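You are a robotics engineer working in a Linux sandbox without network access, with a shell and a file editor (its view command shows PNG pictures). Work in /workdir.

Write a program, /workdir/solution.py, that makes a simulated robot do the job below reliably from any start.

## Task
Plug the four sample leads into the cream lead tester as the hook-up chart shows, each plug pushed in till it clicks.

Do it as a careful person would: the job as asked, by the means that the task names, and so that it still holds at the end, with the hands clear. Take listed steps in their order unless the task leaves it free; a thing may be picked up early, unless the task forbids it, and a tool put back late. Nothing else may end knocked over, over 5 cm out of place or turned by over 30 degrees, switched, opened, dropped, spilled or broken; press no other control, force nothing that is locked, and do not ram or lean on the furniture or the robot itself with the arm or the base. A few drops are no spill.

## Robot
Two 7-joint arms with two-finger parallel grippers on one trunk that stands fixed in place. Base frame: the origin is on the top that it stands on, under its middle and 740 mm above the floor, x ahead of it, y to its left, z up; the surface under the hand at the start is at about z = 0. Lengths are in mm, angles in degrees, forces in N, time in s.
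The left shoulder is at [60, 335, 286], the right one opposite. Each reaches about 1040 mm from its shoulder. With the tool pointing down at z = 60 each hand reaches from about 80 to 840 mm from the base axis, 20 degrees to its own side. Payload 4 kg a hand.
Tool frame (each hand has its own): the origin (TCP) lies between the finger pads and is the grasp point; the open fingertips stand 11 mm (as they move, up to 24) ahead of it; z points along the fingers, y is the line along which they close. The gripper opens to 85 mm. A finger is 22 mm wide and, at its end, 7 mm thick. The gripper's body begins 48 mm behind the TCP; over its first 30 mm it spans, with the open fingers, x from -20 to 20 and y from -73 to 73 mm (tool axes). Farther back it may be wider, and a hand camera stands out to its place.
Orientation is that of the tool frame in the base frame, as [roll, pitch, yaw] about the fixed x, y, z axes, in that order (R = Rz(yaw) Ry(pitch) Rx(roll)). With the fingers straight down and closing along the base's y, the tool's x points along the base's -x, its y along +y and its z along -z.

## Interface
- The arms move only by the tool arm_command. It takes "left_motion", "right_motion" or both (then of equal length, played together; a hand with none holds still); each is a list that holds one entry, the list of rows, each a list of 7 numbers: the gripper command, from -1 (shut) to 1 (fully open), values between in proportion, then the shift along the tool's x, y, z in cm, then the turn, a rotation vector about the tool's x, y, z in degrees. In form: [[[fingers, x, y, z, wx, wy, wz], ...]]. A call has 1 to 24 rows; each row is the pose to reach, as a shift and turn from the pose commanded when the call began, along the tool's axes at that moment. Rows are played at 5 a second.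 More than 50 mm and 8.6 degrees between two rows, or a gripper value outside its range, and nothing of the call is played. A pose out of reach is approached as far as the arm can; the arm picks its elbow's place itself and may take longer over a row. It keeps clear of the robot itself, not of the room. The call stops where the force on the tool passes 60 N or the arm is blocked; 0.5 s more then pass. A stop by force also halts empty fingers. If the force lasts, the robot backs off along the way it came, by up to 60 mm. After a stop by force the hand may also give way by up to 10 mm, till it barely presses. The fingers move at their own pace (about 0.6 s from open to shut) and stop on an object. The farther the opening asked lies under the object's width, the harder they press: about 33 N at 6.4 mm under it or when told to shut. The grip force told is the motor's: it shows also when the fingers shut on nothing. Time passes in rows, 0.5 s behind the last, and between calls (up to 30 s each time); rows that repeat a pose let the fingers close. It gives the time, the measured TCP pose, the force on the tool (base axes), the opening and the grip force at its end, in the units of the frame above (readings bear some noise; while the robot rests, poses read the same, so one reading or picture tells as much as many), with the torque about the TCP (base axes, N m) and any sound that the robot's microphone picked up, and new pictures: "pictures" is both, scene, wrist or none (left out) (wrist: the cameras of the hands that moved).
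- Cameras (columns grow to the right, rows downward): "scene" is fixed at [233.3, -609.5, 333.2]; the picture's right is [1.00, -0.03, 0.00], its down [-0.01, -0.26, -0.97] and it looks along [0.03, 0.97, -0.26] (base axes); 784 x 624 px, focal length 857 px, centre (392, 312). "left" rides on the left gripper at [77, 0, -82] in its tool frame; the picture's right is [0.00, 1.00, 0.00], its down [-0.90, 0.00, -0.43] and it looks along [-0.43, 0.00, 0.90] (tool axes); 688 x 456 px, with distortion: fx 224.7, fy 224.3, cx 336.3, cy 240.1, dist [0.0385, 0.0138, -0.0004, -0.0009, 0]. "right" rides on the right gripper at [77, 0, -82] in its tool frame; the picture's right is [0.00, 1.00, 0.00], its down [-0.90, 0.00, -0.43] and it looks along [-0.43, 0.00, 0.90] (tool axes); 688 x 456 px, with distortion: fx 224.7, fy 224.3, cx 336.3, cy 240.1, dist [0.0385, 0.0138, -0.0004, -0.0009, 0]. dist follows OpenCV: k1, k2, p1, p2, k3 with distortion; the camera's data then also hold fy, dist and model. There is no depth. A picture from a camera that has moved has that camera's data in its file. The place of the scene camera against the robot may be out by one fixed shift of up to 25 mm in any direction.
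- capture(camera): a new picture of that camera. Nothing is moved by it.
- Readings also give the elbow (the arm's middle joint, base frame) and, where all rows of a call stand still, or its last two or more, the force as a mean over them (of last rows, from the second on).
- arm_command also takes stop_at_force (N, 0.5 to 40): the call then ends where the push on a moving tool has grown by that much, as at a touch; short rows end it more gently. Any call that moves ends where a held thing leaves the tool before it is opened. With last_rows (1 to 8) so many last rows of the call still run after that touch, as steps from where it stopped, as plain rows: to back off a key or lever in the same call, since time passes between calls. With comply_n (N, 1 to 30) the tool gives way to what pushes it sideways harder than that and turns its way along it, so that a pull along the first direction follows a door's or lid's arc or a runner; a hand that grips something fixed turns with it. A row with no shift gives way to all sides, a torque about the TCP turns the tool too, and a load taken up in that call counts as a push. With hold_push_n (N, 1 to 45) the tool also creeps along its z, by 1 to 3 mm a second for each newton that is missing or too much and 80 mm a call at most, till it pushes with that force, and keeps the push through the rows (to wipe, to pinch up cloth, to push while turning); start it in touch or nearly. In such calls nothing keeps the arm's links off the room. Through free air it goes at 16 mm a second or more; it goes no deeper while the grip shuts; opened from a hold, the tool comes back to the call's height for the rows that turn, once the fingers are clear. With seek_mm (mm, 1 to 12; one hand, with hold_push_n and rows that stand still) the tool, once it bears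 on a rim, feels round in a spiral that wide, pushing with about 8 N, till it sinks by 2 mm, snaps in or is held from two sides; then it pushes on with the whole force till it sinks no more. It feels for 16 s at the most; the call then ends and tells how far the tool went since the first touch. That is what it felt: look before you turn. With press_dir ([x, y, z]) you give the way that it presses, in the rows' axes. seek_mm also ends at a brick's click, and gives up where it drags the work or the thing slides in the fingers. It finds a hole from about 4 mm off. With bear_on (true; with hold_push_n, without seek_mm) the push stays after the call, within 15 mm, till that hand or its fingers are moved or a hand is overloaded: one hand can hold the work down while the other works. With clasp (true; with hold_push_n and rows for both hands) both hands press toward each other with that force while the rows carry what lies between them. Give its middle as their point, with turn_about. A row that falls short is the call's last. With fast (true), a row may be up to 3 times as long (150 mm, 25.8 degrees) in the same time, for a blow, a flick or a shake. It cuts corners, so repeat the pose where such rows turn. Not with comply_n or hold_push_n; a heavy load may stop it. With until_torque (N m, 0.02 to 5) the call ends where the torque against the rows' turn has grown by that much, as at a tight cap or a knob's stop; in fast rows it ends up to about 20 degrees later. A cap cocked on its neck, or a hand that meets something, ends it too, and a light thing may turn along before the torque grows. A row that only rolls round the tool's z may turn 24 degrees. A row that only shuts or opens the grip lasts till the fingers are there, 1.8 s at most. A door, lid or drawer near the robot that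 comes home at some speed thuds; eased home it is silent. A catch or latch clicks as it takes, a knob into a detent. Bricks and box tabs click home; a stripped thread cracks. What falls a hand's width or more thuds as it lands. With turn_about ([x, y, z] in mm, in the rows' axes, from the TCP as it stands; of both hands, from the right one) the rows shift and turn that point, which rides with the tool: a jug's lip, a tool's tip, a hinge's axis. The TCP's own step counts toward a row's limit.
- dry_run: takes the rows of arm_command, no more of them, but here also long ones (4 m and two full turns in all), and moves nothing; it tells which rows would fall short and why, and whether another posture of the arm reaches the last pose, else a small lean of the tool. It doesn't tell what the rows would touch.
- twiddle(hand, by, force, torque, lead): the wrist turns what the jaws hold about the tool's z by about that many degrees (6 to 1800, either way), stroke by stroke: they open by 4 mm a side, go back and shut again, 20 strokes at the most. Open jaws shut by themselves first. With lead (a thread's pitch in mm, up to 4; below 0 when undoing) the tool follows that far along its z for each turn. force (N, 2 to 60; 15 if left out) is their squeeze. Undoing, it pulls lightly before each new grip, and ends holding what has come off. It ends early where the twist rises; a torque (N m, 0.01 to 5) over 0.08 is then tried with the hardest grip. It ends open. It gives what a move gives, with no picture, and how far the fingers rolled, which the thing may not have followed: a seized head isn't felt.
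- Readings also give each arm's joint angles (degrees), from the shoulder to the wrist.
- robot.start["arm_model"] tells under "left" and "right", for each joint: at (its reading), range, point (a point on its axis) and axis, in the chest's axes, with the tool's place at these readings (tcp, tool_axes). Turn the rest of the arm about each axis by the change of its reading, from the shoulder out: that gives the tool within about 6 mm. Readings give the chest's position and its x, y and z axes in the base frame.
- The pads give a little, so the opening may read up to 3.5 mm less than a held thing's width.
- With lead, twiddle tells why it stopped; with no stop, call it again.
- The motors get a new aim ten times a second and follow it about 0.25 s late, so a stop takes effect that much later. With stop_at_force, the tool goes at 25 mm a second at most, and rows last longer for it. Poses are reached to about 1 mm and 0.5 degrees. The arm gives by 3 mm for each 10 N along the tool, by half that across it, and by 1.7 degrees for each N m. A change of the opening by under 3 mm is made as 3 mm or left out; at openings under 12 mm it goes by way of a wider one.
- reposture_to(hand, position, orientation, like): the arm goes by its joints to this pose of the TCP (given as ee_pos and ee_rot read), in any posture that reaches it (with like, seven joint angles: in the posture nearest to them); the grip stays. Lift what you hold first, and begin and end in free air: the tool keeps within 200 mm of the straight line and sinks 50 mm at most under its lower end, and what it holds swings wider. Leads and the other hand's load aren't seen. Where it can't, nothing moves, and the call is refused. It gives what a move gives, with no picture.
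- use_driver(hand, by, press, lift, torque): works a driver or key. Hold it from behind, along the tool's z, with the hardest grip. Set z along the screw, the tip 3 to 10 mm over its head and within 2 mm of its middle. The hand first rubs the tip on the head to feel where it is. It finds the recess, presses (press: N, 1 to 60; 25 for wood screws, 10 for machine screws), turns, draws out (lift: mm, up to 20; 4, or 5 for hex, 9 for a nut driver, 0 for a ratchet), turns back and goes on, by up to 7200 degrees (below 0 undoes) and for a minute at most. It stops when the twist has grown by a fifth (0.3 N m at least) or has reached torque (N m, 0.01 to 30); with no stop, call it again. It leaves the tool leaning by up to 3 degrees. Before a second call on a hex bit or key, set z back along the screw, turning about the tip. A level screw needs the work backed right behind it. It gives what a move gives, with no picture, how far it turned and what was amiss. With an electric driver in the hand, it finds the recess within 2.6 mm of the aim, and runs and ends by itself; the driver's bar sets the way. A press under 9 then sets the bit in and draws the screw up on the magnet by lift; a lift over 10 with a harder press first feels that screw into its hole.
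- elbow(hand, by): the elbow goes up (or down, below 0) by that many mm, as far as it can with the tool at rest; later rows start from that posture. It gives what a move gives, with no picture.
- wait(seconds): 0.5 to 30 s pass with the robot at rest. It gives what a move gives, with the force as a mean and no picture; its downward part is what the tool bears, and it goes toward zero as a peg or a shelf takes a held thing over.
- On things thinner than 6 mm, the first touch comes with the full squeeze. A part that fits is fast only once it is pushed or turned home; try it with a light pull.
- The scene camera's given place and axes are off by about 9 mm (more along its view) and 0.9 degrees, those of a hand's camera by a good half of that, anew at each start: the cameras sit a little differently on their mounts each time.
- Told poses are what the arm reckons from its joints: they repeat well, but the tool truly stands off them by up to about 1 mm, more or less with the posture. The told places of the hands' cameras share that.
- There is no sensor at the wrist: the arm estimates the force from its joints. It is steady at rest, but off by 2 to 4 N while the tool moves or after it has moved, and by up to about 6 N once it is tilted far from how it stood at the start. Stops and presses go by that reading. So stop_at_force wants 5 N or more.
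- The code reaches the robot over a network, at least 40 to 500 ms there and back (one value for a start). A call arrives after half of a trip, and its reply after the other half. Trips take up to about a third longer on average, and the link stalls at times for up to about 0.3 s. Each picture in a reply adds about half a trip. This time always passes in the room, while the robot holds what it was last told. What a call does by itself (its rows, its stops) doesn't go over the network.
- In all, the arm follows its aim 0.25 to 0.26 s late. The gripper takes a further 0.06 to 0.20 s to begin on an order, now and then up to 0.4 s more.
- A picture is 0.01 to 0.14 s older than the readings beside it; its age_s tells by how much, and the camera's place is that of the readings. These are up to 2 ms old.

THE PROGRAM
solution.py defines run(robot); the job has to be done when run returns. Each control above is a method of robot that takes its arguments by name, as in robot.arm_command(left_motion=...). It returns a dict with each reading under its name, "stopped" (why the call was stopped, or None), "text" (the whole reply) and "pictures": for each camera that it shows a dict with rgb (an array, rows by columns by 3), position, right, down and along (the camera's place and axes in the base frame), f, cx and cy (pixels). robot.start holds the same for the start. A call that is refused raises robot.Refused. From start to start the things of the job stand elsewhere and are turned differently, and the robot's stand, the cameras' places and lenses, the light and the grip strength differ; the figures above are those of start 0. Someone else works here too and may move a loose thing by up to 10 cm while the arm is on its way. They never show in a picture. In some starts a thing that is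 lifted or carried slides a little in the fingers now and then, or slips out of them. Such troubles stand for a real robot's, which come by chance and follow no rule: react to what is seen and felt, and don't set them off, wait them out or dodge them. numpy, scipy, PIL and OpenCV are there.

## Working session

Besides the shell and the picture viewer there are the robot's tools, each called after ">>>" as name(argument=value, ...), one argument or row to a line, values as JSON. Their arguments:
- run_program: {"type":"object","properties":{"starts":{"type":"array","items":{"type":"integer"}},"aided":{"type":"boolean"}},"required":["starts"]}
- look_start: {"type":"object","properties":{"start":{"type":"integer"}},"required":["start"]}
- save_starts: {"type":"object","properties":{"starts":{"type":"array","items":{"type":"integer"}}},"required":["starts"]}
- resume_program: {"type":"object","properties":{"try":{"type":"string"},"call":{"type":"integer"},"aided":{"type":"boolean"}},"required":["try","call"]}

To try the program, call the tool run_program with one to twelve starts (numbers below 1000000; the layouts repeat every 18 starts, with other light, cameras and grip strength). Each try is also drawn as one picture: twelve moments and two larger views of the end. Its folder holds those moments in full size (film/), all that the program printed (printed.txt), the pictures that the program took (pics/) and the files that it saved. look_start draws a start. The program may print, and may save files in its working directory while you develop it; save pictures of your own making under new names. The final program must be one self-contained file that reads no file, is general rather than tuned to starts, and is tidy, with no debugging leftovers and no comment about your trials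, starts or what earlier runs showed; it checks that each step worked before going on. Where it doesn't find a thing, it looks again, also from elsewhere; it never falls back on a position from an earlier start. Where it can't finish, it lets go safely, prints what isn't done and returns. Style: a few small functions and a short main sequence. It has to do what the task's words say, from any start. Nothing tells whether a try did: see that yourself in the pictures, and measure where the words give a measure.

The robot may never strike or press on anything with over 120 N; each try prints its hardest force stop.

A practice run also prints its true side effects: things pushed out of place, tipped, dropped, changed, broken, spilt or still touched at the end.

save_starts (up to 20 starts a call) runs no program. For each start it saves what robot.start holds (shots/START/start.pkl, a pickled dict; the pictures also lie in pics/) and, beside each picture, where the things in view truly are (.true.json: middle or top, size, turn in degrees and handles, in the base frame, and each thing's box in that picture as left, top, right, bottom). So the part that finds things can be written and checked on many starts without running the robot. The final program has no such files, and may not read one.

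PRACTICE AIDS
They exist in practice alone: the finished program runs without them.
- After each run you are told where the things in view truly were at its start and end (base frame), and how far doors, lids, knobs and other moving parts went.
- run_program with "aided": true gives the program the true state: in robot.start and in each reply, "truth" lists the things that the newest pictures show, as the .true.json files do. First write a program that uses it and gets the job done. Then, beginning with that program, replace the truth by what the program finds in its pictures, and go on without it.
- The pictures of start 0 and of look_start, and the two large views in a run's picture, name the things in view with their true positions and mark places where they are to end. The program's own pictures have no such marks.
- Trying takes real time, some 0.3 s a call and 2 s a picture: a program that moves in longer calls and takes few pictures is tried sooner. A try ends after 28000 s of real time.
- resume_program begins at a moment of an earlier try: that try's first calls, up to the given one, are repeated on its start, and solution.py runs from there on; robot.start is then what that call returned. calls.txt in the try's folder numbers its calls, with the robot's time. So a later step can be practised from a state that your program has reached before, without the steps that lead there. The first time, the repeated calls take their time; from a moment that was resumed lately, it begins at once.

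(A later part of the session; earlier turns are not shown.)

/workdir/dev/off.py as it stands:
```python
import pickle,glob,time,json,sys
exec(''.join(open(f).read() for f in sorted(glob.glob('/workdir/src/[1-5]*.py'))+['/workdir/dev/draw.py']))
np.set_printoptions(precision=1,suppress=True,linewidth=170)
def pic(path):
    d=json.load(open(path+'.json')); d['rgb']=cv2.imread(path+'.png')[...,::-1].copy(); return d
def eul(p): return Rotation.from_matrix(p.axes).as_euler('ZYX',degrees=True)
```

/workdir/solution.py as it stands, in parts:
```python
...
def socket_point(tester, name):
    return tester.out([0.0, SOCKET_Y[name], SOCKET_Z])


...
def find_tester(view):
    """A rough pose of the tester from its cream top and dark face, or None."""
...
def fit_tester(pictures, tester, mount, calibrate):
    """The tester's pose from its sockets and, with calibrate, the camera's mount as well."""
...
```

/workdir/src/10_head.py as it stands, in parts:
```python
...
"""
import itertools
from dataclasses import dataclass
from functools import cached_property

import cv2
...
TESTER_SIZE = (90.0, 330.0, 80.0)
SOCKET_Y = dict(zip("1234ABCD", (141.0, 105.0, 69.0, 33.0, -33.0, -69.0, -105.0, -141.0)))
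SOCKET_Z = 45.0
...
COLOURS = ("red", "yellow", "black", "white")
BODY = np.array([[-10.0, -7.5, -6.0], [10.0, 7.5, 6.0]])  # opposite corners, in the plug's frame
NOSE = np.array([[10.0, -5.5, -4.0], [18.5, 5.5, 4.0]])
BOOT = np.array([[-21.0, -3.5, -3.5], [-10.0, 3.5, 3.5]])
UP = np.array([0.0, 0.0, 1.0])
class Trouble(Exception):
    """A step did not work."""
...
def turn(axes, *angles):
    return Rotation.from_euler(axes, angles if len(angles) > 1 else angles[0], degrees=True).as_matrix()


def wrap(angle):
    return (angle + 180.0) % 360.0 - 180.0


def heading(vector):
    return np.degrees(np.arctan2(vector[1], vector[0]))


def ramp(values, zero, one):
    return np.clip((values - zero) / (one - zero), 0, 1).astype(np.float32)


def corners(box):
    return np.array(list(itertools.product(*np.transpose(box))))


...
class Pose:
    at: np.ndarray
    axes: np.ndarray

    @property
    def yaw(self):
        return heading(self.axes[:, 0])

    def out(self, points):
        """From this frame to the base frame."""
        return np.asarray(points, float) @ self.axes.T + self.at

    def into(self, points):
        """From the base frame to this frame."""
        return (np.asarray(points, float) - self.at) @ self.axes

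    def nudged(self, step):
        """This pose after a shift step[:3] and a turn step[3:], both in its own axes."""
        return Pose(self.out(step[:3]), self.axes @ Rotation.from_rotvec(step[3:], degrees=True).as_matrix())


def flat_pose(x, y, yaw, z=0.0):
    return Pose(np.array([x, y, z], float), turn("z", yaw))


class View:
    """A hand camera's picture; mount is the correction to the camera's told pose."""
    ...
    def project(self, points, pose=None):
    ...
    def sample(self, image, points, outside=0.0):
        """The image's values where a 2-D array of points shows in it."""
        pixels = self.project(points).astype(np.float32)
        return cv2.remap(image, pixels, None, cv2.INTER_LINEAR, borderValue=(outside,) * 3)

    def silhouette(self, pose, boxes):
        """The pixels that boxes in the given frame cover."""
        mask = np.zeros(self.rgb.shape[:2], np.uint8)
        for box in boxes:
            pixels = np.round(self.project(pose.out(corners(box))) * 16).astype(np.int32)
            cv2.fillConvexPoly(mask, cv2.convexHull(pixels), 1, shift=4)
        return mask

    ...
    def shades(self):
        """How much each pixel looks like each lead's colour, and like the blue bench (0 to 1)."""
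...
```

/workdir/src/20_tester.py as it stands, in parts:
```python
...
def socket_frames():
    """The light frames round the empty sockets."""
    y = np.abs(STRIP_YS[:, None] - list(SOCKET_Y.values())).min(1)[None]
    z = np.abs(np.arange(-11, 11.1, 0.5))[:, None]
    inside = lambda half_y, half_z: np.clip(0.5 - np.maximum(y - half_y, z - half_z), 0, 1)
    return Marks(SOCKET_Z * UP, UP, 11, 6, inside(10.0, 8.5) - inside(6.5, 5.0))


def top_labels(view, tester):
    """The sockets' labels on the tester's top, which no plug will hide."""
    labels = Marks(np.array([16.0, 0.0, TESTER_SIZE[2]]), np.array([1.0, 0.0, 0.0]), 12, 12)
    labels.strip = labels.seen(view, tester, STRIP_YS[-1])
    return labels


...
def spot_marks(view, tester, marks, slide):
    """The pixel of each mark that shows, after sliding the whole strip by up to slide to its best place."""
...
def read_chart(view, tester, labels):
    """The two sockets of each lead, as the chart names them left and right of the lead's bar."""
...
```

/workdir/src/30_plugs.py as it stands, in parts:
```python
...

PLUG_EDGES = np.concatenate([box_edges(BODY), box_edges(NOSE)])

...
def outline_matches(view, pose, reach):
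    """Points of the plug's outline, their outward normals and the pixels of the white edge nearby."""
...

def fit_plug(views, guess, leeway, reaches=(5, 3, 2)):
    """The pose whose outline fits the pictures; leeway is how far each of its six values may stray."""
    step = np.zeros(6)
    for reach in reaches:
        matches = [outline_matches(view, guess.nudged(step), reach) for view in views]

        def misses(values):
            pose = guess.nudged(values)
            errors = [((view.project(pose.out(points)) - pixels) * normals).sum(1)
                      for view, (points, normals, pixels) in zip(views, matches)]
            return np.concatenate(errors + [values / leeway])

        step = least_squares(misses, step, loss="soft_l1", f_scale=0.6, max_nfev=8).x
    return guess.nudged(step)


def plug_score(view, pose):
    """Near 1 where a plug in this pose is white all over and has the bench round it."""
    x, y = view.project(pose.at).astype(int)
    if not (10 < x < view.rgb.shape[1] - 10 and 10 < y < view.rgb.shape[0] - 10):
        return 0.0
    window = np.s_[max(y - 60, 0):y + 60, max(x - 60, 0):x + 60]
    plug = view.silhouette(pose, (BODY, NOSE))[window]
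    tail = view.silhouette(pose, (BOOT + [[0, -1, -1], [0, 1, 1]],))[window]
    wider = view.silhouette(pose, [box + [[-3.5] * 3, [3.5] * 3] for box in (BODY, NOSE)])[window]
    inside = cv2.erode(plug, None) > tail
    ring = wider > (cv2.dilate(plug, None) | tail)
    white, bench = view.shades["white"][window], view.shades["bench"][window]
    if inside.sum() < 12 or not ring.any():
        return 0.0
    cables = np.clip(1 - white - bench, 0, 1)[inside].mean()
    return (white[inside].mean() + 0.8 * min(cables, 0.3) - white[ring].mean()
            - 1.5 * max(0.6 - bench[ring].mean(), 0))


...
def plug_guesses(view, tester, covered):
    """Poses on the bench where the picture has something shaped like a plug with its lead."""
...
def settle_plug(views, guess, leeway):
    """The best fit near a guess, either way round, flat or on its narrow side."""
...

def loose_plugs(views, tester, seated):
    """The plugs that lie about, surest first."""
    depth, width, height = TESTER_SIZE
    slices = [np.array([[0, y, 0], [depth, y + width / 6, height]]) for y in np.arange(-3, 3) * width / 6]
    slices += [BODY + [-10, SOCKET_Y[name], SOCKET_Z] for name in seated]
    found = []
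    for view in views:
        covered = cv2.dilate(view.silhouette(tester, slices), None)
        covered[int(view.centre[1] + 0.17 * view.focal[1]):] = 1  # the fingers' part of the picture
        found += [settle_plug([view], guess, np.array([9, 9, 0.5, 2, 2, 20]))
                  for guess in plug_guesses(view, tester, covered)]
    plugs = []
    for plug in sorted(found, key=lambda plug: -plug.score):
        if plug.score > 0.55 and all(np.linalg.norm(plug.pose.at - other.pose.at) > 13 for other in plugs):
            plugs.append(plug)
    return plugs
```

View /workdir/v/a.png

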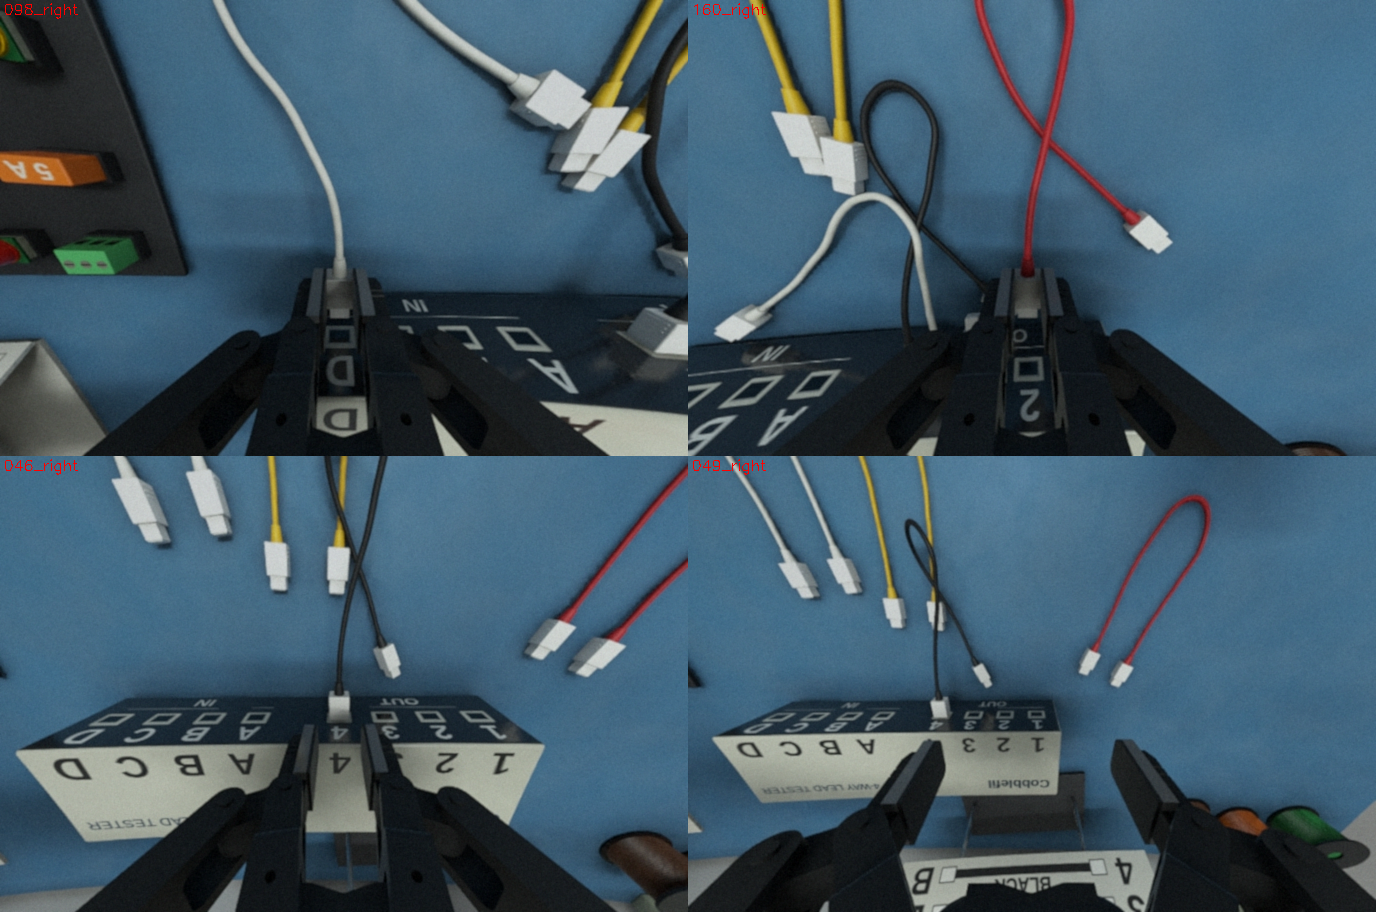

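```bash
cd /workdir && cat > src/40_hand.py <<'E'
# ---------------------------------------------------------------- the hands

FINGERS_DOWN = np.diag([-1.0, 1.0, -1.0])
SHOULDER = np.array([60.0, 335.0])  # the left one
WORKING_POSTURE = [50, 20, -10, 90, 5, 70, 120]  # joint angles, the same for either arm
PARKED_POSTURE = [0, 5, 40, 90, 0, 88, 130]
TRAVEL_Z = 120.0  # the fingertips clear the tester from this height on


def place_at(point, yaw, lean=0.0, roll=0.0):
    """A place of the tool: x, y, z, yaw, forward lean and roll; with all angles 0 it points straight down."""
    return np.array([*point, yaw, lean, roll], float)


def upright(place):
    """The frame at the TCP with x ahead (away from the camera) and z back along the fingers."""
    return Pose(np.array(place[:3], float), turn("ZYX", place[3], -place[4], place[5]))


def tool_pose(place):
    return Pose(np.array(place[:3], float), upright(place).axes @ FINGERS_DOWN)


def moved(place, shift):
    return place + [*shift, 0, 0, 0]


def at_height(place, z):
    return moved(place, UP * (z - place[2]))


class Hand:
    """One arm with its gripper and camera: place is where the tool was told to be, actual where it is."""

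    def __init__(self, robot, side):
        self.robot, self.side = robot, side
        self.outward = 1 if side == "left" else -1
        self.mount, self.opening, self.place = np.zeros(6), 85.0, np.zeros(6)
        self.note(robot.start)
        self.place = self.actual

    def note(self, reply):
        read = lambda name: np.array(reply[f"{self.side}_{name}"], float)
        yaw, pitch, roll = Pose(read("ee_pos"), turn("xyz", *read("ee_rot")) @ FINGERS_DOWN).angles
        self.actual = place_at(read("ee_pos"), self.place[3] + wrap(yaw - self.place[3]), -pitch, roll)
        self.force, self.width = read("contact_force"), float(read("width"))
        return reply

    def play(self, places, **options):
        """One arm_command through the given places."""
        start, rows = tool_pose(self.place), []
        for pose in map(tool_pose, places):
            spin = Rotation.from_matrix(start.axes.T @ pose.axes).as_rotvec(degrees=True)
            rows.append([self.opening / 42.5 - 1, *(start.into(pose.at) / 10).tolist(), *spin.tolist()])
        self.place = places[-1]
        reply = self.note(self.robot.arm_command(**{f"{self.side}_motion": [rows]}, **options))
        if reply["stopped"] or "out of reach" in reply["text"]:
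            self.place = self.actual
        return reply

    def go(self, *targets, stride=35.0, slack=6.0, picture=False, **options):
        """Move by straight lines, and make sure of arriving to within slack."""
        places, last = [], self.place
        for target in targets:
            count = max(np.linalg.norm(target[:3] - last[:3]) / stride, np.abs(target[3:] - last[3:]).sum() / 8, 1)
            places += list(np.linspace(last, target, int(np.ceil(count)) + 1)[1:])
            last = target
        places += [last] * (1 + picture)
        while places:
            batch, places = places[:20], places[20:]
            reply = self.play(batch, pictures="wrist" if picture and not places else "none", **options)
            if reply["stopped"] or (np.abs(self.actual - batch[-1]) * [1, 1, 1, 2, 2, 2]).max() > slack:
                raise Trouble(f"the {self.side} hand did not get to its place ({reply['stopped'] or 'out of reach'})")
            if places:
                places = list(np.linspace(self.place, batch[-1], 5)[1:]) * (self.place is not batch[-1]) + places
        return View(reply["pictures"][self.side], self.mount) if picture else None

    def grip(self, opening):
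        self.opening = opening
        self.play([self.place] * 3)

    def look_from(self, place, opening=85.0):
        """Travel above everything on the bench to a place and take a picture there."""
        self.opening = opening
        rise = [at_height(self.place, TRAVEL_Z)] * int(self.place[2] < TRAVEL_Z)
        return self.go(*rise, place, slack=60, picture=True)

    def strain(self, place):
        """How near the arm is to a limit with its fingers down at this place; from 1 on it is there."""
        reach = place[:2] - SHOULDER * [1, self.outward]
        roll = self.outward * (place[3] - heading(reach))
        return max((330 - np.linalg.norm(reach)) / 85, (35 - roll) / 50, (roll - 290) / 50)

    def take_posture(self, out, yaw, like):
        """Go by the joints to a place high above the bench, on the hand's own side."""
        self.place = place_at([335, self.outward * out, 400], self.outward * yaw)
        angles = Rotation.from_matrix(tool_pose(self.place).axes).as_euler("xyz", degrees=True)
        self.note(self.robot.reposture_to(hand=self.side, position=self.place[:3].tolist(),
                                          orientation=angles.tolist(), like=like))

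    def park(self):
        out = max(self.outward * self.place[1], 250)
        self.go(at_height(self.place, max(self.place[2], 150)),
                place_at([335, self.outward * out, 400], self.outward * 40), stride=48, slack=60)
        self.take_posture(540, 90, PARKED_POSTURE)

    def come_in(self):
        self.take_posture(250, 40, WORKING_POSTURE)


E
cat > src/45_plan.py <<'E'
# ---------------------------------------------------------------- planning

GRASP = np.array([-5.0, 0.0, 19.7])  # the TCP in the frame of a plug that it holds
TIP = 24.4  # how far the fingertips stand ahead of the TCP when they hold a plug
SKIM = 15.0  # this far above a grasp the fingertips pass over plugs, but under hanging leads
CARRY_Z = 90.0  # at this height a held plug passes over seated ones and their leads


def cover_cost(point, sockets):
    """How much a lead that hangs between two sockets is in the way of a plug at this point."""
    ys = [SOCKET_Y[name] for name in sockets]
    tip = -30 - np.sqrt(max(140 ** 2 - (ys[0] - ys[1]) ** 2 / 4, 40 ** 2))
    loop = np.float32([[0, ys[0]], [-55, ys[0]], [tip, np.mean(ys)], [-55, ys[1]], [0, ys[1]]])
    inside = cv2.pointPolygonTest(loop, point[:2].tolist(), True)
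    return float(ramp(abs(inside), 45, 10)) + 0.3 * (inside > 0)


def next_colour(chart, points):
    """The lead to begin with, so that finished leads hang least over plugs that still wait."""
    def cost(order):
        return sum(cover_cost(point, chart[early])
                   for early, late in itertools.combinations(order, 2) for point in points[late])
    return min(itertools.permutations(points), key=cost)[0]


def first_move_cost(point, partner, name):
    """A lead's first move should spread its two ends: else the partner is twisted over or dragged off."""
    spread = (SOCKET_Y[name] - partner[1]) * np.sign(point[1] - partner[1])
    distance = np.hypot(SOCKET_Y[name] - partner[1], partner[0] + 10)
    crossing = (point[1] > partner[1]) != name.isdigit()
    return max(130 - spread, 0) + max(distance - 200, 0) + 40 * crossing


def next_move(job, plugs):
    """The plug to take next and its socket."""
    free = {colour: [name for name in names if name not in job.seated] for colour, names in job.chart.items()}
    loose = {colour: [plug for plug in plugs if plug.colour == colour][:len(free[colour])] for colour in COLOURS}
    ready = [colour for colour in COLOURS if loose[colour]]
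    if not ready:
        raise Trouble("no loose plug is in view")
    ready = [colour for colour in ready if job.failures[colour] <= min(job.failures[other] for other in ready) + 1]
    points = {colour: [job.tester.into(plug.pose.at) for plug in loose[colour]] for colour in ready}
    begun = [colour for colour in ready if len(free[colour]) == 1]
    colour = begun[0] if begun else next_colour(job.chart, points)
    moves = [(first_move_cost(points[colour][index], points[colour][index - 1], name), index, name)
             for index in range(len(points[colour])) for name in free[colour]]
    _, index, name = min(moves)
    return loose[colour][index], name


def gripper_gap(place, tester):
    """How far the gripper, a little open, stays from the tester."""
    back = np.arange(-TIP, 90, 6)
    half_width = np.interp(back, [-TIP, 10, 40, 54, 80], [21, 25, 49, 58, 68])
    half_depth = np.interp(back, [10, 20, 55, 70], [11, 20, 20, 38])
    ring = np.array([[x, y] for x in (-1, 0, 1) for y in np.linspace(-1, 1, 9)])
    points = np.stack([np.outer(half_depth, ring[:, 0]), np.outer(half_width, ring[:, 1]),
                       np.outer(back, np.ones(len(ring)))], -1)
    half = np.array(TESTER_SIZE) / 2
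    return (np.abs(tester.into(upright(place).out(points)) - half * [1, 0, 1]) - half).max(-1).min()


def clutter(views, plug, place, xs, ys, zs):
    """The share of the upright columns at xs by ys round a place that may hold something other than the plug."""
    points = flat_pose(*place[:2], place[3]).out(list(itertools.product(xs, ys, zs))).reshape(-1, len(zs), 3)
    empty = 0.0
    for view in views:
        own = cv2.dilate(view.silhouette(plug.pose, (BODY, NOSE, BOOT + [[-15, 0, 0], [0, 0, 0]])), None)
        expected = own * np.maximum(view.shades["white"], view.shades[plug.colour])
        empty = np.maximum(empty, view.sample(np.clip(view.shades["bench"] + expected, 0, 1), points))
    return (empty < 0.5).any(1).mean()


def plan_grasp(views, plug, tester):
    """Where the fingers shut on the plug, how wide they come, and the shift from which they slide in."""
    yaw, pitch, roll = plug.pose.angles
    roll = wrap(2 * roll) / 2
    roll = np.clip(roll if abs(roll) < 62 else roll - 90 * np.sign(roll), -22, 22)
    grasps = []
    for tilt, back, aside, opening in itertools.product((0, -12, 12, -24, 24), (0, -3, 3), (0, -2, 2), (27, 23)):
        place = place_at(plug.pose.at, yaw, -pitch, np.clip(roll + tilt, -25, 25))
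        frame = upright(place)
        tips = frame.out(GRASP + corners([[-11 + back, -opening / 2 - 7, -TIP], [11 + back, opening / 2 + 7, 0]]))
        place[:3] = frame.out(GRASP + [back, aside, max(1.3 - tips[:, 2].min(), 0) / frame.axes[2, 2]])
        if gripper_gap(place, tester) > 3 and (opening == 27 or not aside):
            grasps.append((abs(tilt) + abs(back) + abs(aside) + 27 - opening, opening, place))
    if not grasps:
        raise Trouble(f"the {plug.colour} plug lies too near the tester")

    def grasp_cost(grasp):
        cost, opening, place = grasp
        ys = np.outer([-1, 1], opening / 2 + np.arange(-1.5, 9, 2)).ravel()
        return cost + 100 * clutter(views, plug, place, np.arange(-12, 13, 3), ys, [3, 9])

    _, opening, place = min(sorted(grasps, key=lambda grasp: grasp[0])[:24], key=grasp_cost)

    def entry_cost(shift):
        entry = moved(place, shift + SKIM * UP)
        blocked = clutter(views, plug, entry, np.arange(-14, 25, 3), np.arange(-22, 23, 2), np.arange(22, 52, 4))
        return 0.1 * np.linalg.norm(shift) + 100 * blocked + 100 * (gripper_gap(entry, tester) < 3) * shift.any()

    shifts = [turn("z", yaw) @ [x, y, 0] for x in (0, -25, 25) for y in (0, -12, 12, -24, 24, -36, 36)]
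    return place, opening, min(shifts, key=entry_cost)


def carry_path(job, start, end, colour):
    """From a grasp to a socket: back from the tester, then across, low as long as no seated lead is near."""
    tester = job.tester
    behind = lambda place: moved(place, tester.axes[:, 0] * min(-70 - tester.into(place[:3])[0], 0))
    seated_ys = [SOCKET_Y[name] for name in job.seated]
    path, z = [], CARRY_Z if colour in job.seated.values() else start[2]
    for place in [*np.linspace(start, behind(start), 4), *np.linspace(behind(start), behind(end), 12)[1:]]:
        if seated_ys and min(seated_ys) - 65 < tester.into(place[:3])[1] < max(seated_ys) + 65:
            z = CARRY_Z
        path.append(at_height(place, max(z, place[2])))
    return path + [at_height(end, path[-1][2]), end]


E
cat > src/50_steps.py <<'E'
# ---------------------------------------------------------------- the steps of the job

class Job:
    """The hands, and what is known of the tester and the chart."""

    def __init__(self, robot):
        self.hands = [Hand(robot, side) for side in ("left", "right")]
        self.worker = self.tester = self.labels = self.chart = None
        self.seated, self.failures = {}, Counter()

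    def in_front(self, x, y, z, yaw=0.0, lean=0.0, roll=0.0):
        """A place given in the tester's frame."""
        return place_at(self.tester.out([x, y, z]), self.tester.yaw + yaw, lean, roll)

    def call_in(self, hand):
        if hand is not self.worker:
            if self.worker:
                self.worker.park()
            self.worker = hand
            hand.come_in()


def search_tester(job):
    """A rough pose of the tester, from high above."""
    for x, y in ((310, 0), (260, 150), (260, -150), (380, 0)):
        rough = find_tester(job.worker.look_from(place_at([x, y, 280], 0, 25)))
        if rough:
            return rough
    raise Trouble("the tester is not in view")


def calibrate(job):
    """Find the tester, and the true place of the working hand's camera, from several views of the sockets."""
    hand, away = job.worker, job.worker.outward
    job.tester = search_tester(job)
    places = [(-25, 0, 135, 0, 25), (-25, -away * 20, 125, away * 35, 20), (-70, -away * 50, 125, away * 75, 0),
              (-25, -away * 90, 125, 0, 0), (-25, away * 40, 125, 0, 0), (0, 0, 160, 0, 12)]
    views = [hand.look_from(job.in_front(*place)) for place in places]
    job.tester, hand.mount = fit_tester(views, job.tester, socket_frames(), calibrate=True)
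    job.labels = top_labels(View(views[-1].picture, hand.mount), job.tester)


def look_at_chart(job):
    for y, yaw, lean in ((0, 0, 60), (0, 15, 66), (0, -15, 66), (80, 0, 55), (-80, 0, 55)):
        try:
            return read_chart(job.worker.look_from(job.in_front(0, y, 250, yaw, lean)), job.tester, job.labels)
        except Trouble as trouble:
            print(trouble)
    raise Trouble("the chart could not be read")


def prepare(job):
    """Bring both arms into their postures, calibrate both cameras and read the chart."""
    for hand in sorted(job.hands, key=lambda hand: -hand.outward * hand.place[1]):
        hand.park()
    for hand in job.hands:
        job.call_in(hand)
        calibrate(job)
    job.chart = look_at_chart(job)


def follow_tester(job, views):
    """Bring the tester's pose up to date, searching anew if it has been moved far."""
    try:
        job.tester, _ = fit_tester(views, job.tester, job.labels)
    except Trouble:
        job.tester = search_tester(job)
        job.tester, _ = fit_tester([job.worker.look_from(job.in_front(0, 0, 160, 0, 12))], job.tester, job.labels)


def survey(job):
    """The loose plugs, surest first; while some are missing, look from further places."""
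    hand = job.worker
    views = [hand.look_from(job.in_front(-45, y * hand.outward, 190)) for y in (110, -110)]
    follow_tester(job, views)
    found = [plug for view in views for plug in loose_plugs(view, job.tester, job.seated)]
    for x, y, yaw in ((0, -240, -15), (0, 240, 15), (-10, 0, 0), (-110, 0, 0)):
        counts = Counter([plug.colour for plug in distinct(found) if plug.score > 0.8] + list(job.seated.values()))
        if min(counts[colour] for colour in COLOURS) >= 2:
            break
        found += loose_plugs(hand.look_from(job.in_front(x, y, 190, yaw)), job.tester, job.seated)
    return distinct(found)


def inspect(job, plug):
    """A close look at a plug from either side and from right above."""
    flat, views = flat_pose(*plug.pose.at[:2], plug.pose.yaw), []
    for x, y in ((45, -50), (45, 50), (65, 0)):
        point = job.tester.into(flat.out([x, y, TRAVEL_Z]))
        point[0] = min(point[0], max(35, job.tester.into(flat.at)[0]))
        views.append(job.worker.look_from(place_at(job.tester.out(point), flat.yaw), 50))
    seen = measure_plug(views, plug.pose)
    if seen.colour != plug.colour or seen.score < 0.5:
        raise Trouble(f"the {plug.colour} plug is not where it was seen")
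    return seen, views


def pick(job, plug, views):
    """Take the plug and lift it a little; returns its pose in the hand's upright frame."""
    hand = job.worker
    place, hand.opening, shift = plan_grasp(views, plug, job.tester)
    skim = moved(place, SKIM * UP)
    hand.go(at_height(moved(skim, shift), TRAVEL_Z), at_height(moved(skim, shift), 100))
    hand.go(moved(skim, shift), skim, place, stride=8, slack=3, stop_at_force=15)
    hand.grip(0)
    if not 13.5 < hand.width < 16.5:
        raise Trouble(f"the fingers shut to {hand.width} mm on the {plug.colour} plug")
    x, _, z = upright(hand.actual).into(plug.pose.at)
    hand.go(skim, moved(skim, shift), stride=10)
    return Pose(np.array([x, 0, z]), np.eye(3))


def facing(job, held, name, gap):
    """The tool's place that has the held plug's nose straight before a socket, gap short of the face."""
    centre = job.tester.out([-gap - NOSE[1, 0], SOCKET_Y[name], SOCKET_Z])
    place = place_at(centre, job.tester.yaw, held.angles[1])
    return moved(place, -upright(place).axes @ held.at)


@contextmanager
def tester_held(job, name):
    """The other hand presses its fingertips on the tester's top, beside the working hand."""
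    helper, = [hand for hand in job.hands if hand is not job.worker]
    out = helper.outward
    touch = job.in_front(65, out * min(out * SOCKET_Y[name] + 90, 150), TESTER_SIZE[2] + 7, roll=-35 * out)
    touch[:3] = upright(touch).out([0, 0, 27])
    clear = moved(touch, [0, out * 150, 110])
    helper.opening = 0
    try:
        helper.go(at_height(moved(clear, [0, out * 60, 0]), 330), clear, stride=48, slack=30)
        helper.go(moved(touch, [0, out * 12, 25]), touch, stride=25)
        helper.play([touch] * 5, hold_push_n=40, bear_on=True, press_dir=(-UP @ tool_pose(touch).axes).tolist())
        if helper.force[2] < 25:
            raise Trouble("the helping hand does not bear on the tester")
        yield
    finally:
        helper.play([moved(helper.place, [0, out * rise / 5, rise]) for rise in (12, 24, 40, 40)])
        helper.place = helper.actual
        helper.go(clear, stride=48, slack=30)
        helper.park()


def aim(job, view, name):
    """Correct the tester's pose by the socket's frame, which shows between the fingers."""
    pixel = spot_marks(view, job.tester, socket_frames(), 0).get(name)
    if pixel is None:
        raise Trouble(f"socket {name} does not show in front of the plug")
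    shift = least_squares(lambda xy: view.project(socket_point(job.tester, name) + [*xy, 0]) - pixel, [0, 0]).x
    job.tester = Pose(job.tester.at + [*shift, 0], job.tester.axes)


def push(job, held, name):
    """Push the plug straight in, in small steps that give way sideways; True if it clicks."""
    hand, axes = job.worker, job.tester.axes
    start = facing(job, held, name, 3)
    hand.go(start, stride=10)
    rest, clicked, force = hand.force, False, np.zeros(3)
    for _ in range(16):
        target = moved(hand.place, axes @ [4.5, *(0.2 * force[1:])])
        target[3:] += 0.7 * (start - hand.actual)[3:]
        reply = hand.play([(hand.place + target) / 2, target, target, target])
        force, depth = (hand.force - rest) @ axes, (hand.actual - start)[:3] @ axes[:, 0] - 3
        clicked = "snap" in reply["text"]
        if clicked or reply["stopped"] or force[0] < (-50 if depth > 1.5 else -14) or depth > 12:
            break
    hand.play([(hand.place + hand.actual) / 2, hand.actual, hand.actual])
    return clicked


def plug_in(job, plug, name):
    job.call_in(min(job.hands, key=lambda hand: max(hand.strain(place_at(plug.pose.at, plug.pose.yaw)), 0.5)
                    - 0.1 * (hand is job.worker) - 0.001 * hand.outward * SOCKET_Y[name]))
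    hand = job.worker
    plug, views = inspect(job, plug)
    held = pick(job, plug, views)
    path = carry_path(job, hand.place, facing(job, held, name, 17), plug.colour)
    hand.go(*path, stride=18)
    with tester_held(job, name):
        view = hand.go(hand.place, picture=True)
        aim(job, view, name)
        if not push(job, held, name):
            hand.go(path[-1], stride=6)
            raise Trouble(f"the {plug.colour} plug did not click into socket {name}")
    job.seated[name] = plug.colour
    hand.grip(24)
    hand.go(moved(hand.place, -3 * job.tester.axes[:, 0]))
    hand.go(at_height(hand.place, TRAVEL_Z), stride=20, picture=True)


def let_go(hand):
    hand.grip(27)
    hand.go(at_height(hand.place, max(hand.place[2], TRAVEL_Z)), stride=20, slack=30)


def run(robot):
    job = Job(robot)
    prepare(job)
    while len(job.seated) < 8 and job.failures.total() < 6:
        colour = None
        try:
            plug, name = next_move(job, survey(job))
            colour = plug.colour
            plug_in(job, plug, name)
        except Trouble as trouble:
            print(trouble)
            job.failures[colour] += 1
            let_go(job.worker)
    survey(job)
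    job.worker.park()
    print("seated", job.seated)
E
python3 - <<'E'
s=open('/workdir/src/10_head.py').read()
s=s.replace("import itertools\n","import itertools\nfrom collections import Counter\nfrom contextlib import contextmanager\n")
s=s.replace('''    def out(self, points):''','''    @property
    def angles(self):
        """Yaw, pitch and roll."""
        return Rotation.from_matrix(self.axes).as_euler("ZYX", degrees=True)

    def out(self, points):''')
open('/workdir/src/10_head.py','w').write(s)
s=open('/workdir/src/30_plugs.py').read()
a=s.index('def fit_plug'); b=s.index('def plug_score')
s=s[:a]+'''def fit_plug(views, guess, leeway, reaches=(5, 3, 2)):
    """The pose on the bench whose outline fits the pictures; leeway is how far its six values may stray."""
    step = np.zeros(6)
    for reach in reaches:
        matches = [outline_matches(view, guess.nudged(step), reach) for view in views]

        def misses(values):
            pose = guess.nudged(values)
            errors = np.concatenate([((view.project(pose.out(points)) - pixels) * normals).sum(1) + GLOW
                                     for view, (points, normals, pixels) in zip(views, matches)])
            lowest = pose.out(corners(BODY))[:, 2].min()
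            return np.r_[errors / (1 + (errors / 0.6) ** 2) ** 0.25, values / leeway, lowest * (0.4 + 2 * (lowest < 0))]

        step = least_squares(misses, step, max_nfev=8).x
    return guess.nudged(step)


'''+s[b:]
s=s.replace("PLUG_EDGES = ","GLOW = 0.6  # by so many pixels a white thing looks larger than it is\nPLUG_EDGES = ")
a=s.index('def loose_plugs')
s=s[:a]+'''def measure_plug(views, guess):
    """A plug's pose from close views: flat on the bench, unless it is clearly raised or tilted."""
    flat = flat_pose(*guess.at[:2], guess.yaw, 6.0)
    plug = settle_plug(views, flat, np.array([9, 9, 4, 30, 10, 20]))
    yaw, pitch, roll = plug.pose.angles
    if plug.pose.at[2] < 8 and abs(pitch) < 6 and abs(roll) < 14:
        plug.pose = fit_plug(views, flat_pose(*plug.pose.at[:2], yaw, 6.0), np.array([3, 3, 0.01, 0.01, 0.01, 5]), (2,))
    return plug


def loose_plugs(view, tester, seated):
    """The plugs that lie about in a picture."""
    depth, width, height = TESTER_SIZE
    slices = [np.array([[0, y, 0], [depth, y + width / 6, height]]) for y in np.arange(-3, 3) * width / 6]
    slices += [BODY + [-10, SOCKET_Y[name], SOCKET_Z] for name in seated]
    covered = cv2.dilate(view.silhouette(tester, slices), None)
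    covered[int(view.centre[1] + 0.17 * view.focal[1]):] = 1  # the fingers' part of the picture
    return [settle_plug([view], guess, np.array([9, 9, 0.5, 2, 2, 20])) for guess in plug_guesses(view, tester, covered)]


def distinct(found):
    """The likely ones among plugs found in several pictures, each once, surest first."""
    plugs = []
    for plug in sorted(found, key=lambda plug: -plug.score):
        if plug.score > 0.55 and all(np.linalg.norm(plug.pose.at - other.pose.at) > 13 for other in plugs):
            plugs.append(plug)
    return plugs


'''
open('/workdir/src/30_plugs.py','w').write(s)
E
cat > dev/wrap.py <<'E'

# ---- development logging (not part of the final program)
import pickle,time,builtins,traceback
np.set_printoptions(precision=1,suppress=True,linewidth=220)
LOG=open('log.txt','w'); REC=[]; SPY=None
def log(*a): builtins.print(*a,file=LOG,flush=True)
def print(*a):
    log('PRINT',*a); builtins.print(*a)
class Spy:
    def __init__(s,r): s.r=r; s.start=r.start; s.Refused=r.Refused; s.truth=None; s.n=0; s.last=r.start; s.pics=[]
    def __getattr__(s,k):
        f=getattr(s.r,k)
        def g(**kw):
            out=f(**kw); s.n+=1; s.last=out
            if out.get('pictures') and 'truth' in out: s.truth=out['truth']['things'] if isinstance(out['truth'],dict) else out['truth']
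            for side,p in (out.get('pictures') or {}).items(): p['tag']=(s.n,side); p['truth']=[x for x in s.truth or [] if 'lead' in x['name']]
            extra=[l for l in out['text'].split('\n') if not l.startswith(('left_','right_','chest','clock','right joints','left joints'))]
            if extra or out['stopped']: log('      #',s.n,k,out['clock'],out['stopped'],str(extra)[:260])
            return out
        return g
def tplug(at):
    P=[x for x in SPY.truth or [] if 'plug' in x['name']]
    return min(P,key=lambda x:np.linalg.norm(at-np.array(x['centre']))) if P else None
def tstr(at):
    t=tplug(at)
    return f"TRUE {t['name'][:3]} {t['centre']} yaw {wrap(t['yaw']+90)} tilt {t['tilt']} {t.get('foot_top_z')}" if t else ''
def slim(v):
    p={k:x for k,x in v.picture.items() if k!='rgb'}; p['mount']=v.mount; return p
def hook(name,after):
    if name not in globals(): return
    f=globals()[name]
    def g(*a,**k):
        t0=time.process_time(); r=f(*a,**k)
        try: after(r,*a,**k)
        except Exception: log(traceback.format_exc())
        return r
    globals()[name]=g
def P3(p): return (p.at,p.axes)
hook('calibrate',lambda r,job: log('calib',SPY.n,job.worker.side,job.tester.out([45,0,0]),round(job.tester.yaw,1),job.worker.mount,[x['centre'] for x in SPY.truth or [] if 'tester' in x['name']]))
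hook('look_at_chart',lambda r,job: log('chart',SPY.n,r))
hook('loose_plugs',lambda r,view,tester,seated: REC.append(('loose',slim(view),P3(tester),dict(seated))))
hook('survey',lambda r,job: log('SURVEY',SPY.n,SPY.last['clock'],job.tester.at[:2],round(job.tester.yaw,1),' '.join(f"{p.colour[0]}({job.tester.into(p.pose.at)[0]:.0f},{job.tester.into(p.pose.at)[1]:.0f},{p.pose.yaw:.0f}|{p.score*100:.0f})" for p in r)))
hook('next_move',lambda r,job,plugs: log(' move',r[0].colour,job.tester.into(r[0].pose.at)[:2],'->',r[1]))
def _m(r,views,guess):
    REC.append(('measure',[slim(v) for v in views],P3(guess)))
    log('  inspect',views[0].picture['tag'],r.colour,round(float(r.score),2),r.pose.out([-1,0,0]),r.pose.angles,tstr(r.pose.at))
hook('measure_plug',_m)
def _g(r,views,plug,tester):
    REC.append(('grasp',[slim(v) for v in views],P3(plug.pose),plug.colour,P3(tester)))
    log('  grasp',plug.pose.into(r[0][:3]),r[0][3:],r[1],'entry',r[2]@turn('z',r[0][3]))
hook('plan_grasp',_g)
def _p(r,job,*a): job.dev_held=r; log('  held',SPY.n,r.at if isinstance(r,Pose) else r,job.worker.width,SPY.last[job.worker.side+'_joint angles'])
hook('pick',_p)
def _a(job,view,name):
    h=job.worker; U=upright(h.actual); t=tplug(U.out(-GRASP)); old=job.tester
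    REC.append(('aim',slim(view),h.actual.copy(),P3(job.dev_held),P3(job.tester),name,h.width))
    if t: log('  in hand',view.picture['tag'],'true',U.into(np.array(t['centre']))+[1,0,0],'tilt',t['tilt'],t.get('foot_top_z'),'yaw',round(wrap(t['yaw']+90-h.actual[3])),'believed',job.dev_held.at,h.width,'force',h.force)
    _aim(job,view,name); log('  aim',old.into(job.tester.at)[:2])
_aim=aim; aim=_a
_push=push
def push(job,held,name):
    h=job.worker; play=h.play; steps=[]
    def p(*a,**k):
        r=play(*a,**k); U=upright(h.actual)
        steps.append((job.tester.into(U.out(held.out([18.5,0,0])))-[0,SOCKET_Y[name],SOCKET_Z],h.force@job.tester.axes)); return r
    h.play=p
    try: r=_push(job,held,name)
    finally: del h.play
    other=[x for x in job.hands if x is not h][0]
    log('  push',name,r,SPY.n,' '.join(f"{n[0]:.1f}/{-(f[0]-steps[0][1][0]):.0f}" for n,f in steps[1:]),'| yz',steps[-2][0][1:],'F',steps[-2][1][1:],'helper',SPY.last[other.side+'_contact_force'])
    return r
def _pi(r,job,plug,name):
    t=tplug(socket_point(job.tester,name)); T=[x for x in SPY.truth or [] if 'tester' in x['name']]
    if t: log('  seated',job.tester.into(np.array(t['centre']))-[0,SOCKET_Y[name],SOCKET_Z],t['name'][:3],[x['centre'] for x in T])
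hook('plug_in',_pi)
_run=run
def run(robot):
    global SPY
    SPY=Spy(robot)
    try: _run(SPY)
    finally: pickle.dump(REC,open('rec.pkl','wb'))
E
sed -i "s#\[1-5\]\*.py#[1-9]*.py#" dev/off.py
cat src/*.py dev/wrap.py > solution.py && python3 -c "import ast;ast.parse(open('solution.py').read())"; python3 -m pyflakes solution.py 2>/dev/null | head
```

```text
(no output)
```

>>> run_program(
  starts=[0,1],
  aided=true,
)

```text
start 0: the program ran to its end; ended at 757 s after 297 calls; force stops 0; side effects: none; picture: runs/009_start0/film.png
truly, at the start (base frame, mm): red sample lead middle [225.0, 301.0, 3.0]; red lead plug middle [321.0, 291.0, 6.0], turned -109.0 degrees; red lead plug middle [306.0, 249.0, 6.0], turned -109.0 degrees; black sample lead middle [200.0, 163.0, 3.0]; black lead plug middle [296.0, 170.0, 6.0], turned -99.0 degrees; black lead plug middle [289.0, 126.0, 6.0], turned -99.0 degrees; yellow sample lead middle [164.0, 55.0, 3.0]; yellow lead plug middle [259.0, 75.0, 6.0], turned -91.0 degrees; yellow lead plug middle [258.0, 31.0, 6.0], turned -91.0 degrees; white sample lead middle [137.0, -46.0, 3.0]; white lead plug middle [226.0, -9.0, 6.0], turned -81.0 degrees; white lead plug middle [233.0, -53.0, 6.0], turned -81.0 degrees; cream lead tester middle [413.0, 48.0, 40.0], turned -88.0 degrees; brown wire reel middle [570.0, 454.0, 25.0], turned -90.0 degrees; green terminal block middle [333.0, -235.0, 20.0], turned -90.0 degrees; orange wire reel middle [582.0, 532.0, 25.0], turned -90.0 degrees
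truly, at the end (base frame, mm): red sample lead middle [278.0, 89.0, 35.0]; red lead plug middle [340.0, -28.0, 45.0], turned -95.0 degrees; red lead plug middle [359.0, 181.0, 45.0], turned -95.0 degrees; black sample lead middle [296.0, 90.0, 41.0]; black lead plug middle [352.0, 109.0, 45.0], turned -94.0 degrees; black lead plug middle [342.0, 8.0, 45.0], turned -96.0 degrees; yellow sample lead middle [272.0, 138.0, 27.0]; yellow lead plug middle [362.0, 217.0, 45.0], turned -94.0 degrees; yellow lead plug middle [347.0, 44.0, 45.0], turned -96.0 degrees; white sample lead middle [270.0, 48.0, 34.0]; white lead plug middle [356.0, 145.0, 45.0], turned -94.0 degrees; white lead plug middle [336.0, -63.0, 45.0], turned -98.0 degrees; leaflet middle [519.0, -540.0, 133.0], turned -90.0 degrees; green controller board middle [260.0, -540.0, 16.0], turned -90.0 degrees; orange terminal block middle [333.0, -335.0, 20.0], turned -90.0 degrees; blue relay board middle [285.0, -335.0, 22.0], turned -90.0 degrees
socket 3 does not show in front of the plug
seated {'B': 'black', '4': 'black', '1': 'yellow', 'A': 'yellow', 'D': 'white', '3': 'white', '2': 'red', 'C': 'red'}

start 1: the program crashed; ended at 33 s after 12 calls; force stops 0; side effects: none; picture: runs/009_start1/film.png
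truly, at the start (base frame, mm): red sample lead middle [256.0, 61.0, 4.0]; red lead plug middle [314.0, 138.0, 6.0], turned -52.0 degrees; red lead plug middle [343.0, 104.0, 6.0], turned -49.0 degrees; black sample lead middle [251.0, 30.0, 5.0]; black lead plug middle [345.0, 32.0, 7.0], turned -100.0 degrees; black lead plug middle [341.0, -1.0, 6.0], turned -98.0 degrees; yellow sample lead middle [248.0, -80.0, 3.0]; yellow lead plug middle [340.0, -48.0, 6.0], turned -84.0 degrees; yellow lead plug middle [344.0, -92.0, 6.0], turned -84.0 degrees; white sample lead middle [265.0, -217.0, 3.0]; white lead plug middle [354.0, -181.0, 6.0], turned -81.0 degrees; white lead plug middle [361.0, -224.0, 6.0], turned -81.0 degrees; green terminal block middle [383.0, -335.0, 20.0], turned -90.0 degrees; cream lead tester middle [443.0, -24.0, 40.0], turned -91.0 degrees; red lamp board middle [383.0, -385.0, 24.0], turned -90.0 degrees; orange fuse carrier middle [335.0, -335.0, 20.0], turned -90.0 degrees
truly, at the end (base frame, mm): red sample lead middle [256.0, 61.0, 4.0]; red lead plug middle [314.0, 138.0, 6.0], turned -52.0 degrees; red lead plug middle [343.0, 104.0, 6.0], turned -49.0 degrees; black sample lead middle [251.0, 30.0, 5.0]; black lead plug middle [345.0, 32.0, 7.0], turned -100.0 degrees; black lead plug middle [341.0, -1.0, 6.0], turned -98.0 degrees; yellow sample lead middle [248.0, -80.0, 3.0]; yellow lead plug middle [340.0, -48.0, 6.0], turned -84.0 degrees; yellow lead plug middle [344.0, -92.0, 6.0], turned -84.0 degrees; white sample lead middle [265.0, -217.0, 3.0]; white lead plug middle [354.0, -181.0, 6.0], turned -81.0 degrees; white lead plug middle [361.0, -224.0, 6.0], turned -81.0 degrees; brown wire reel middle [620.0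, 354.0, 25.0], turned -90.0 degrees; orange wire reel middle [632.0, 432.0, 25.0], turned -90.0 degrees; green wire reel middle [620.0, 510.0, 25.0], turned -90.0 degrees; hook-up chart middle [618.0, -32.0, 140.0], turned -75.0 degrees
Traceback (most recent call last):
  File "solution.py", line 992, in run
    try: _run(SPY)
         ~~~~^^^^^
  File "solution.py", line 899, in run
    prepare(job)
    ~~~~~~~^^^^^
  File "solution.py", line 760, in prepare
    calibrate(job)
    ~~~~~~~~~^^^^^
  File "solution.py", line 945, in g
    t0=time.process_time(); r=f(*a,**k)
                              ~^^^^^^^^
  File "solution.py", line 741, in calibrate
    job.tester, hand.mount = fit_tester(views, job.tester, socket_frames(), calibrate=True)
                             ~~~~~~~~~~^^^^^^^^^^^^^^^^^^^^^^^^^^^^^^^^^^^^^^^^^^^^^^^^^^^^
  File "solution.py", line 241, in fit_tester
    raise Trouble("too few sockets are in view")
<run_path>.Trouble: too few sockets are in view
```

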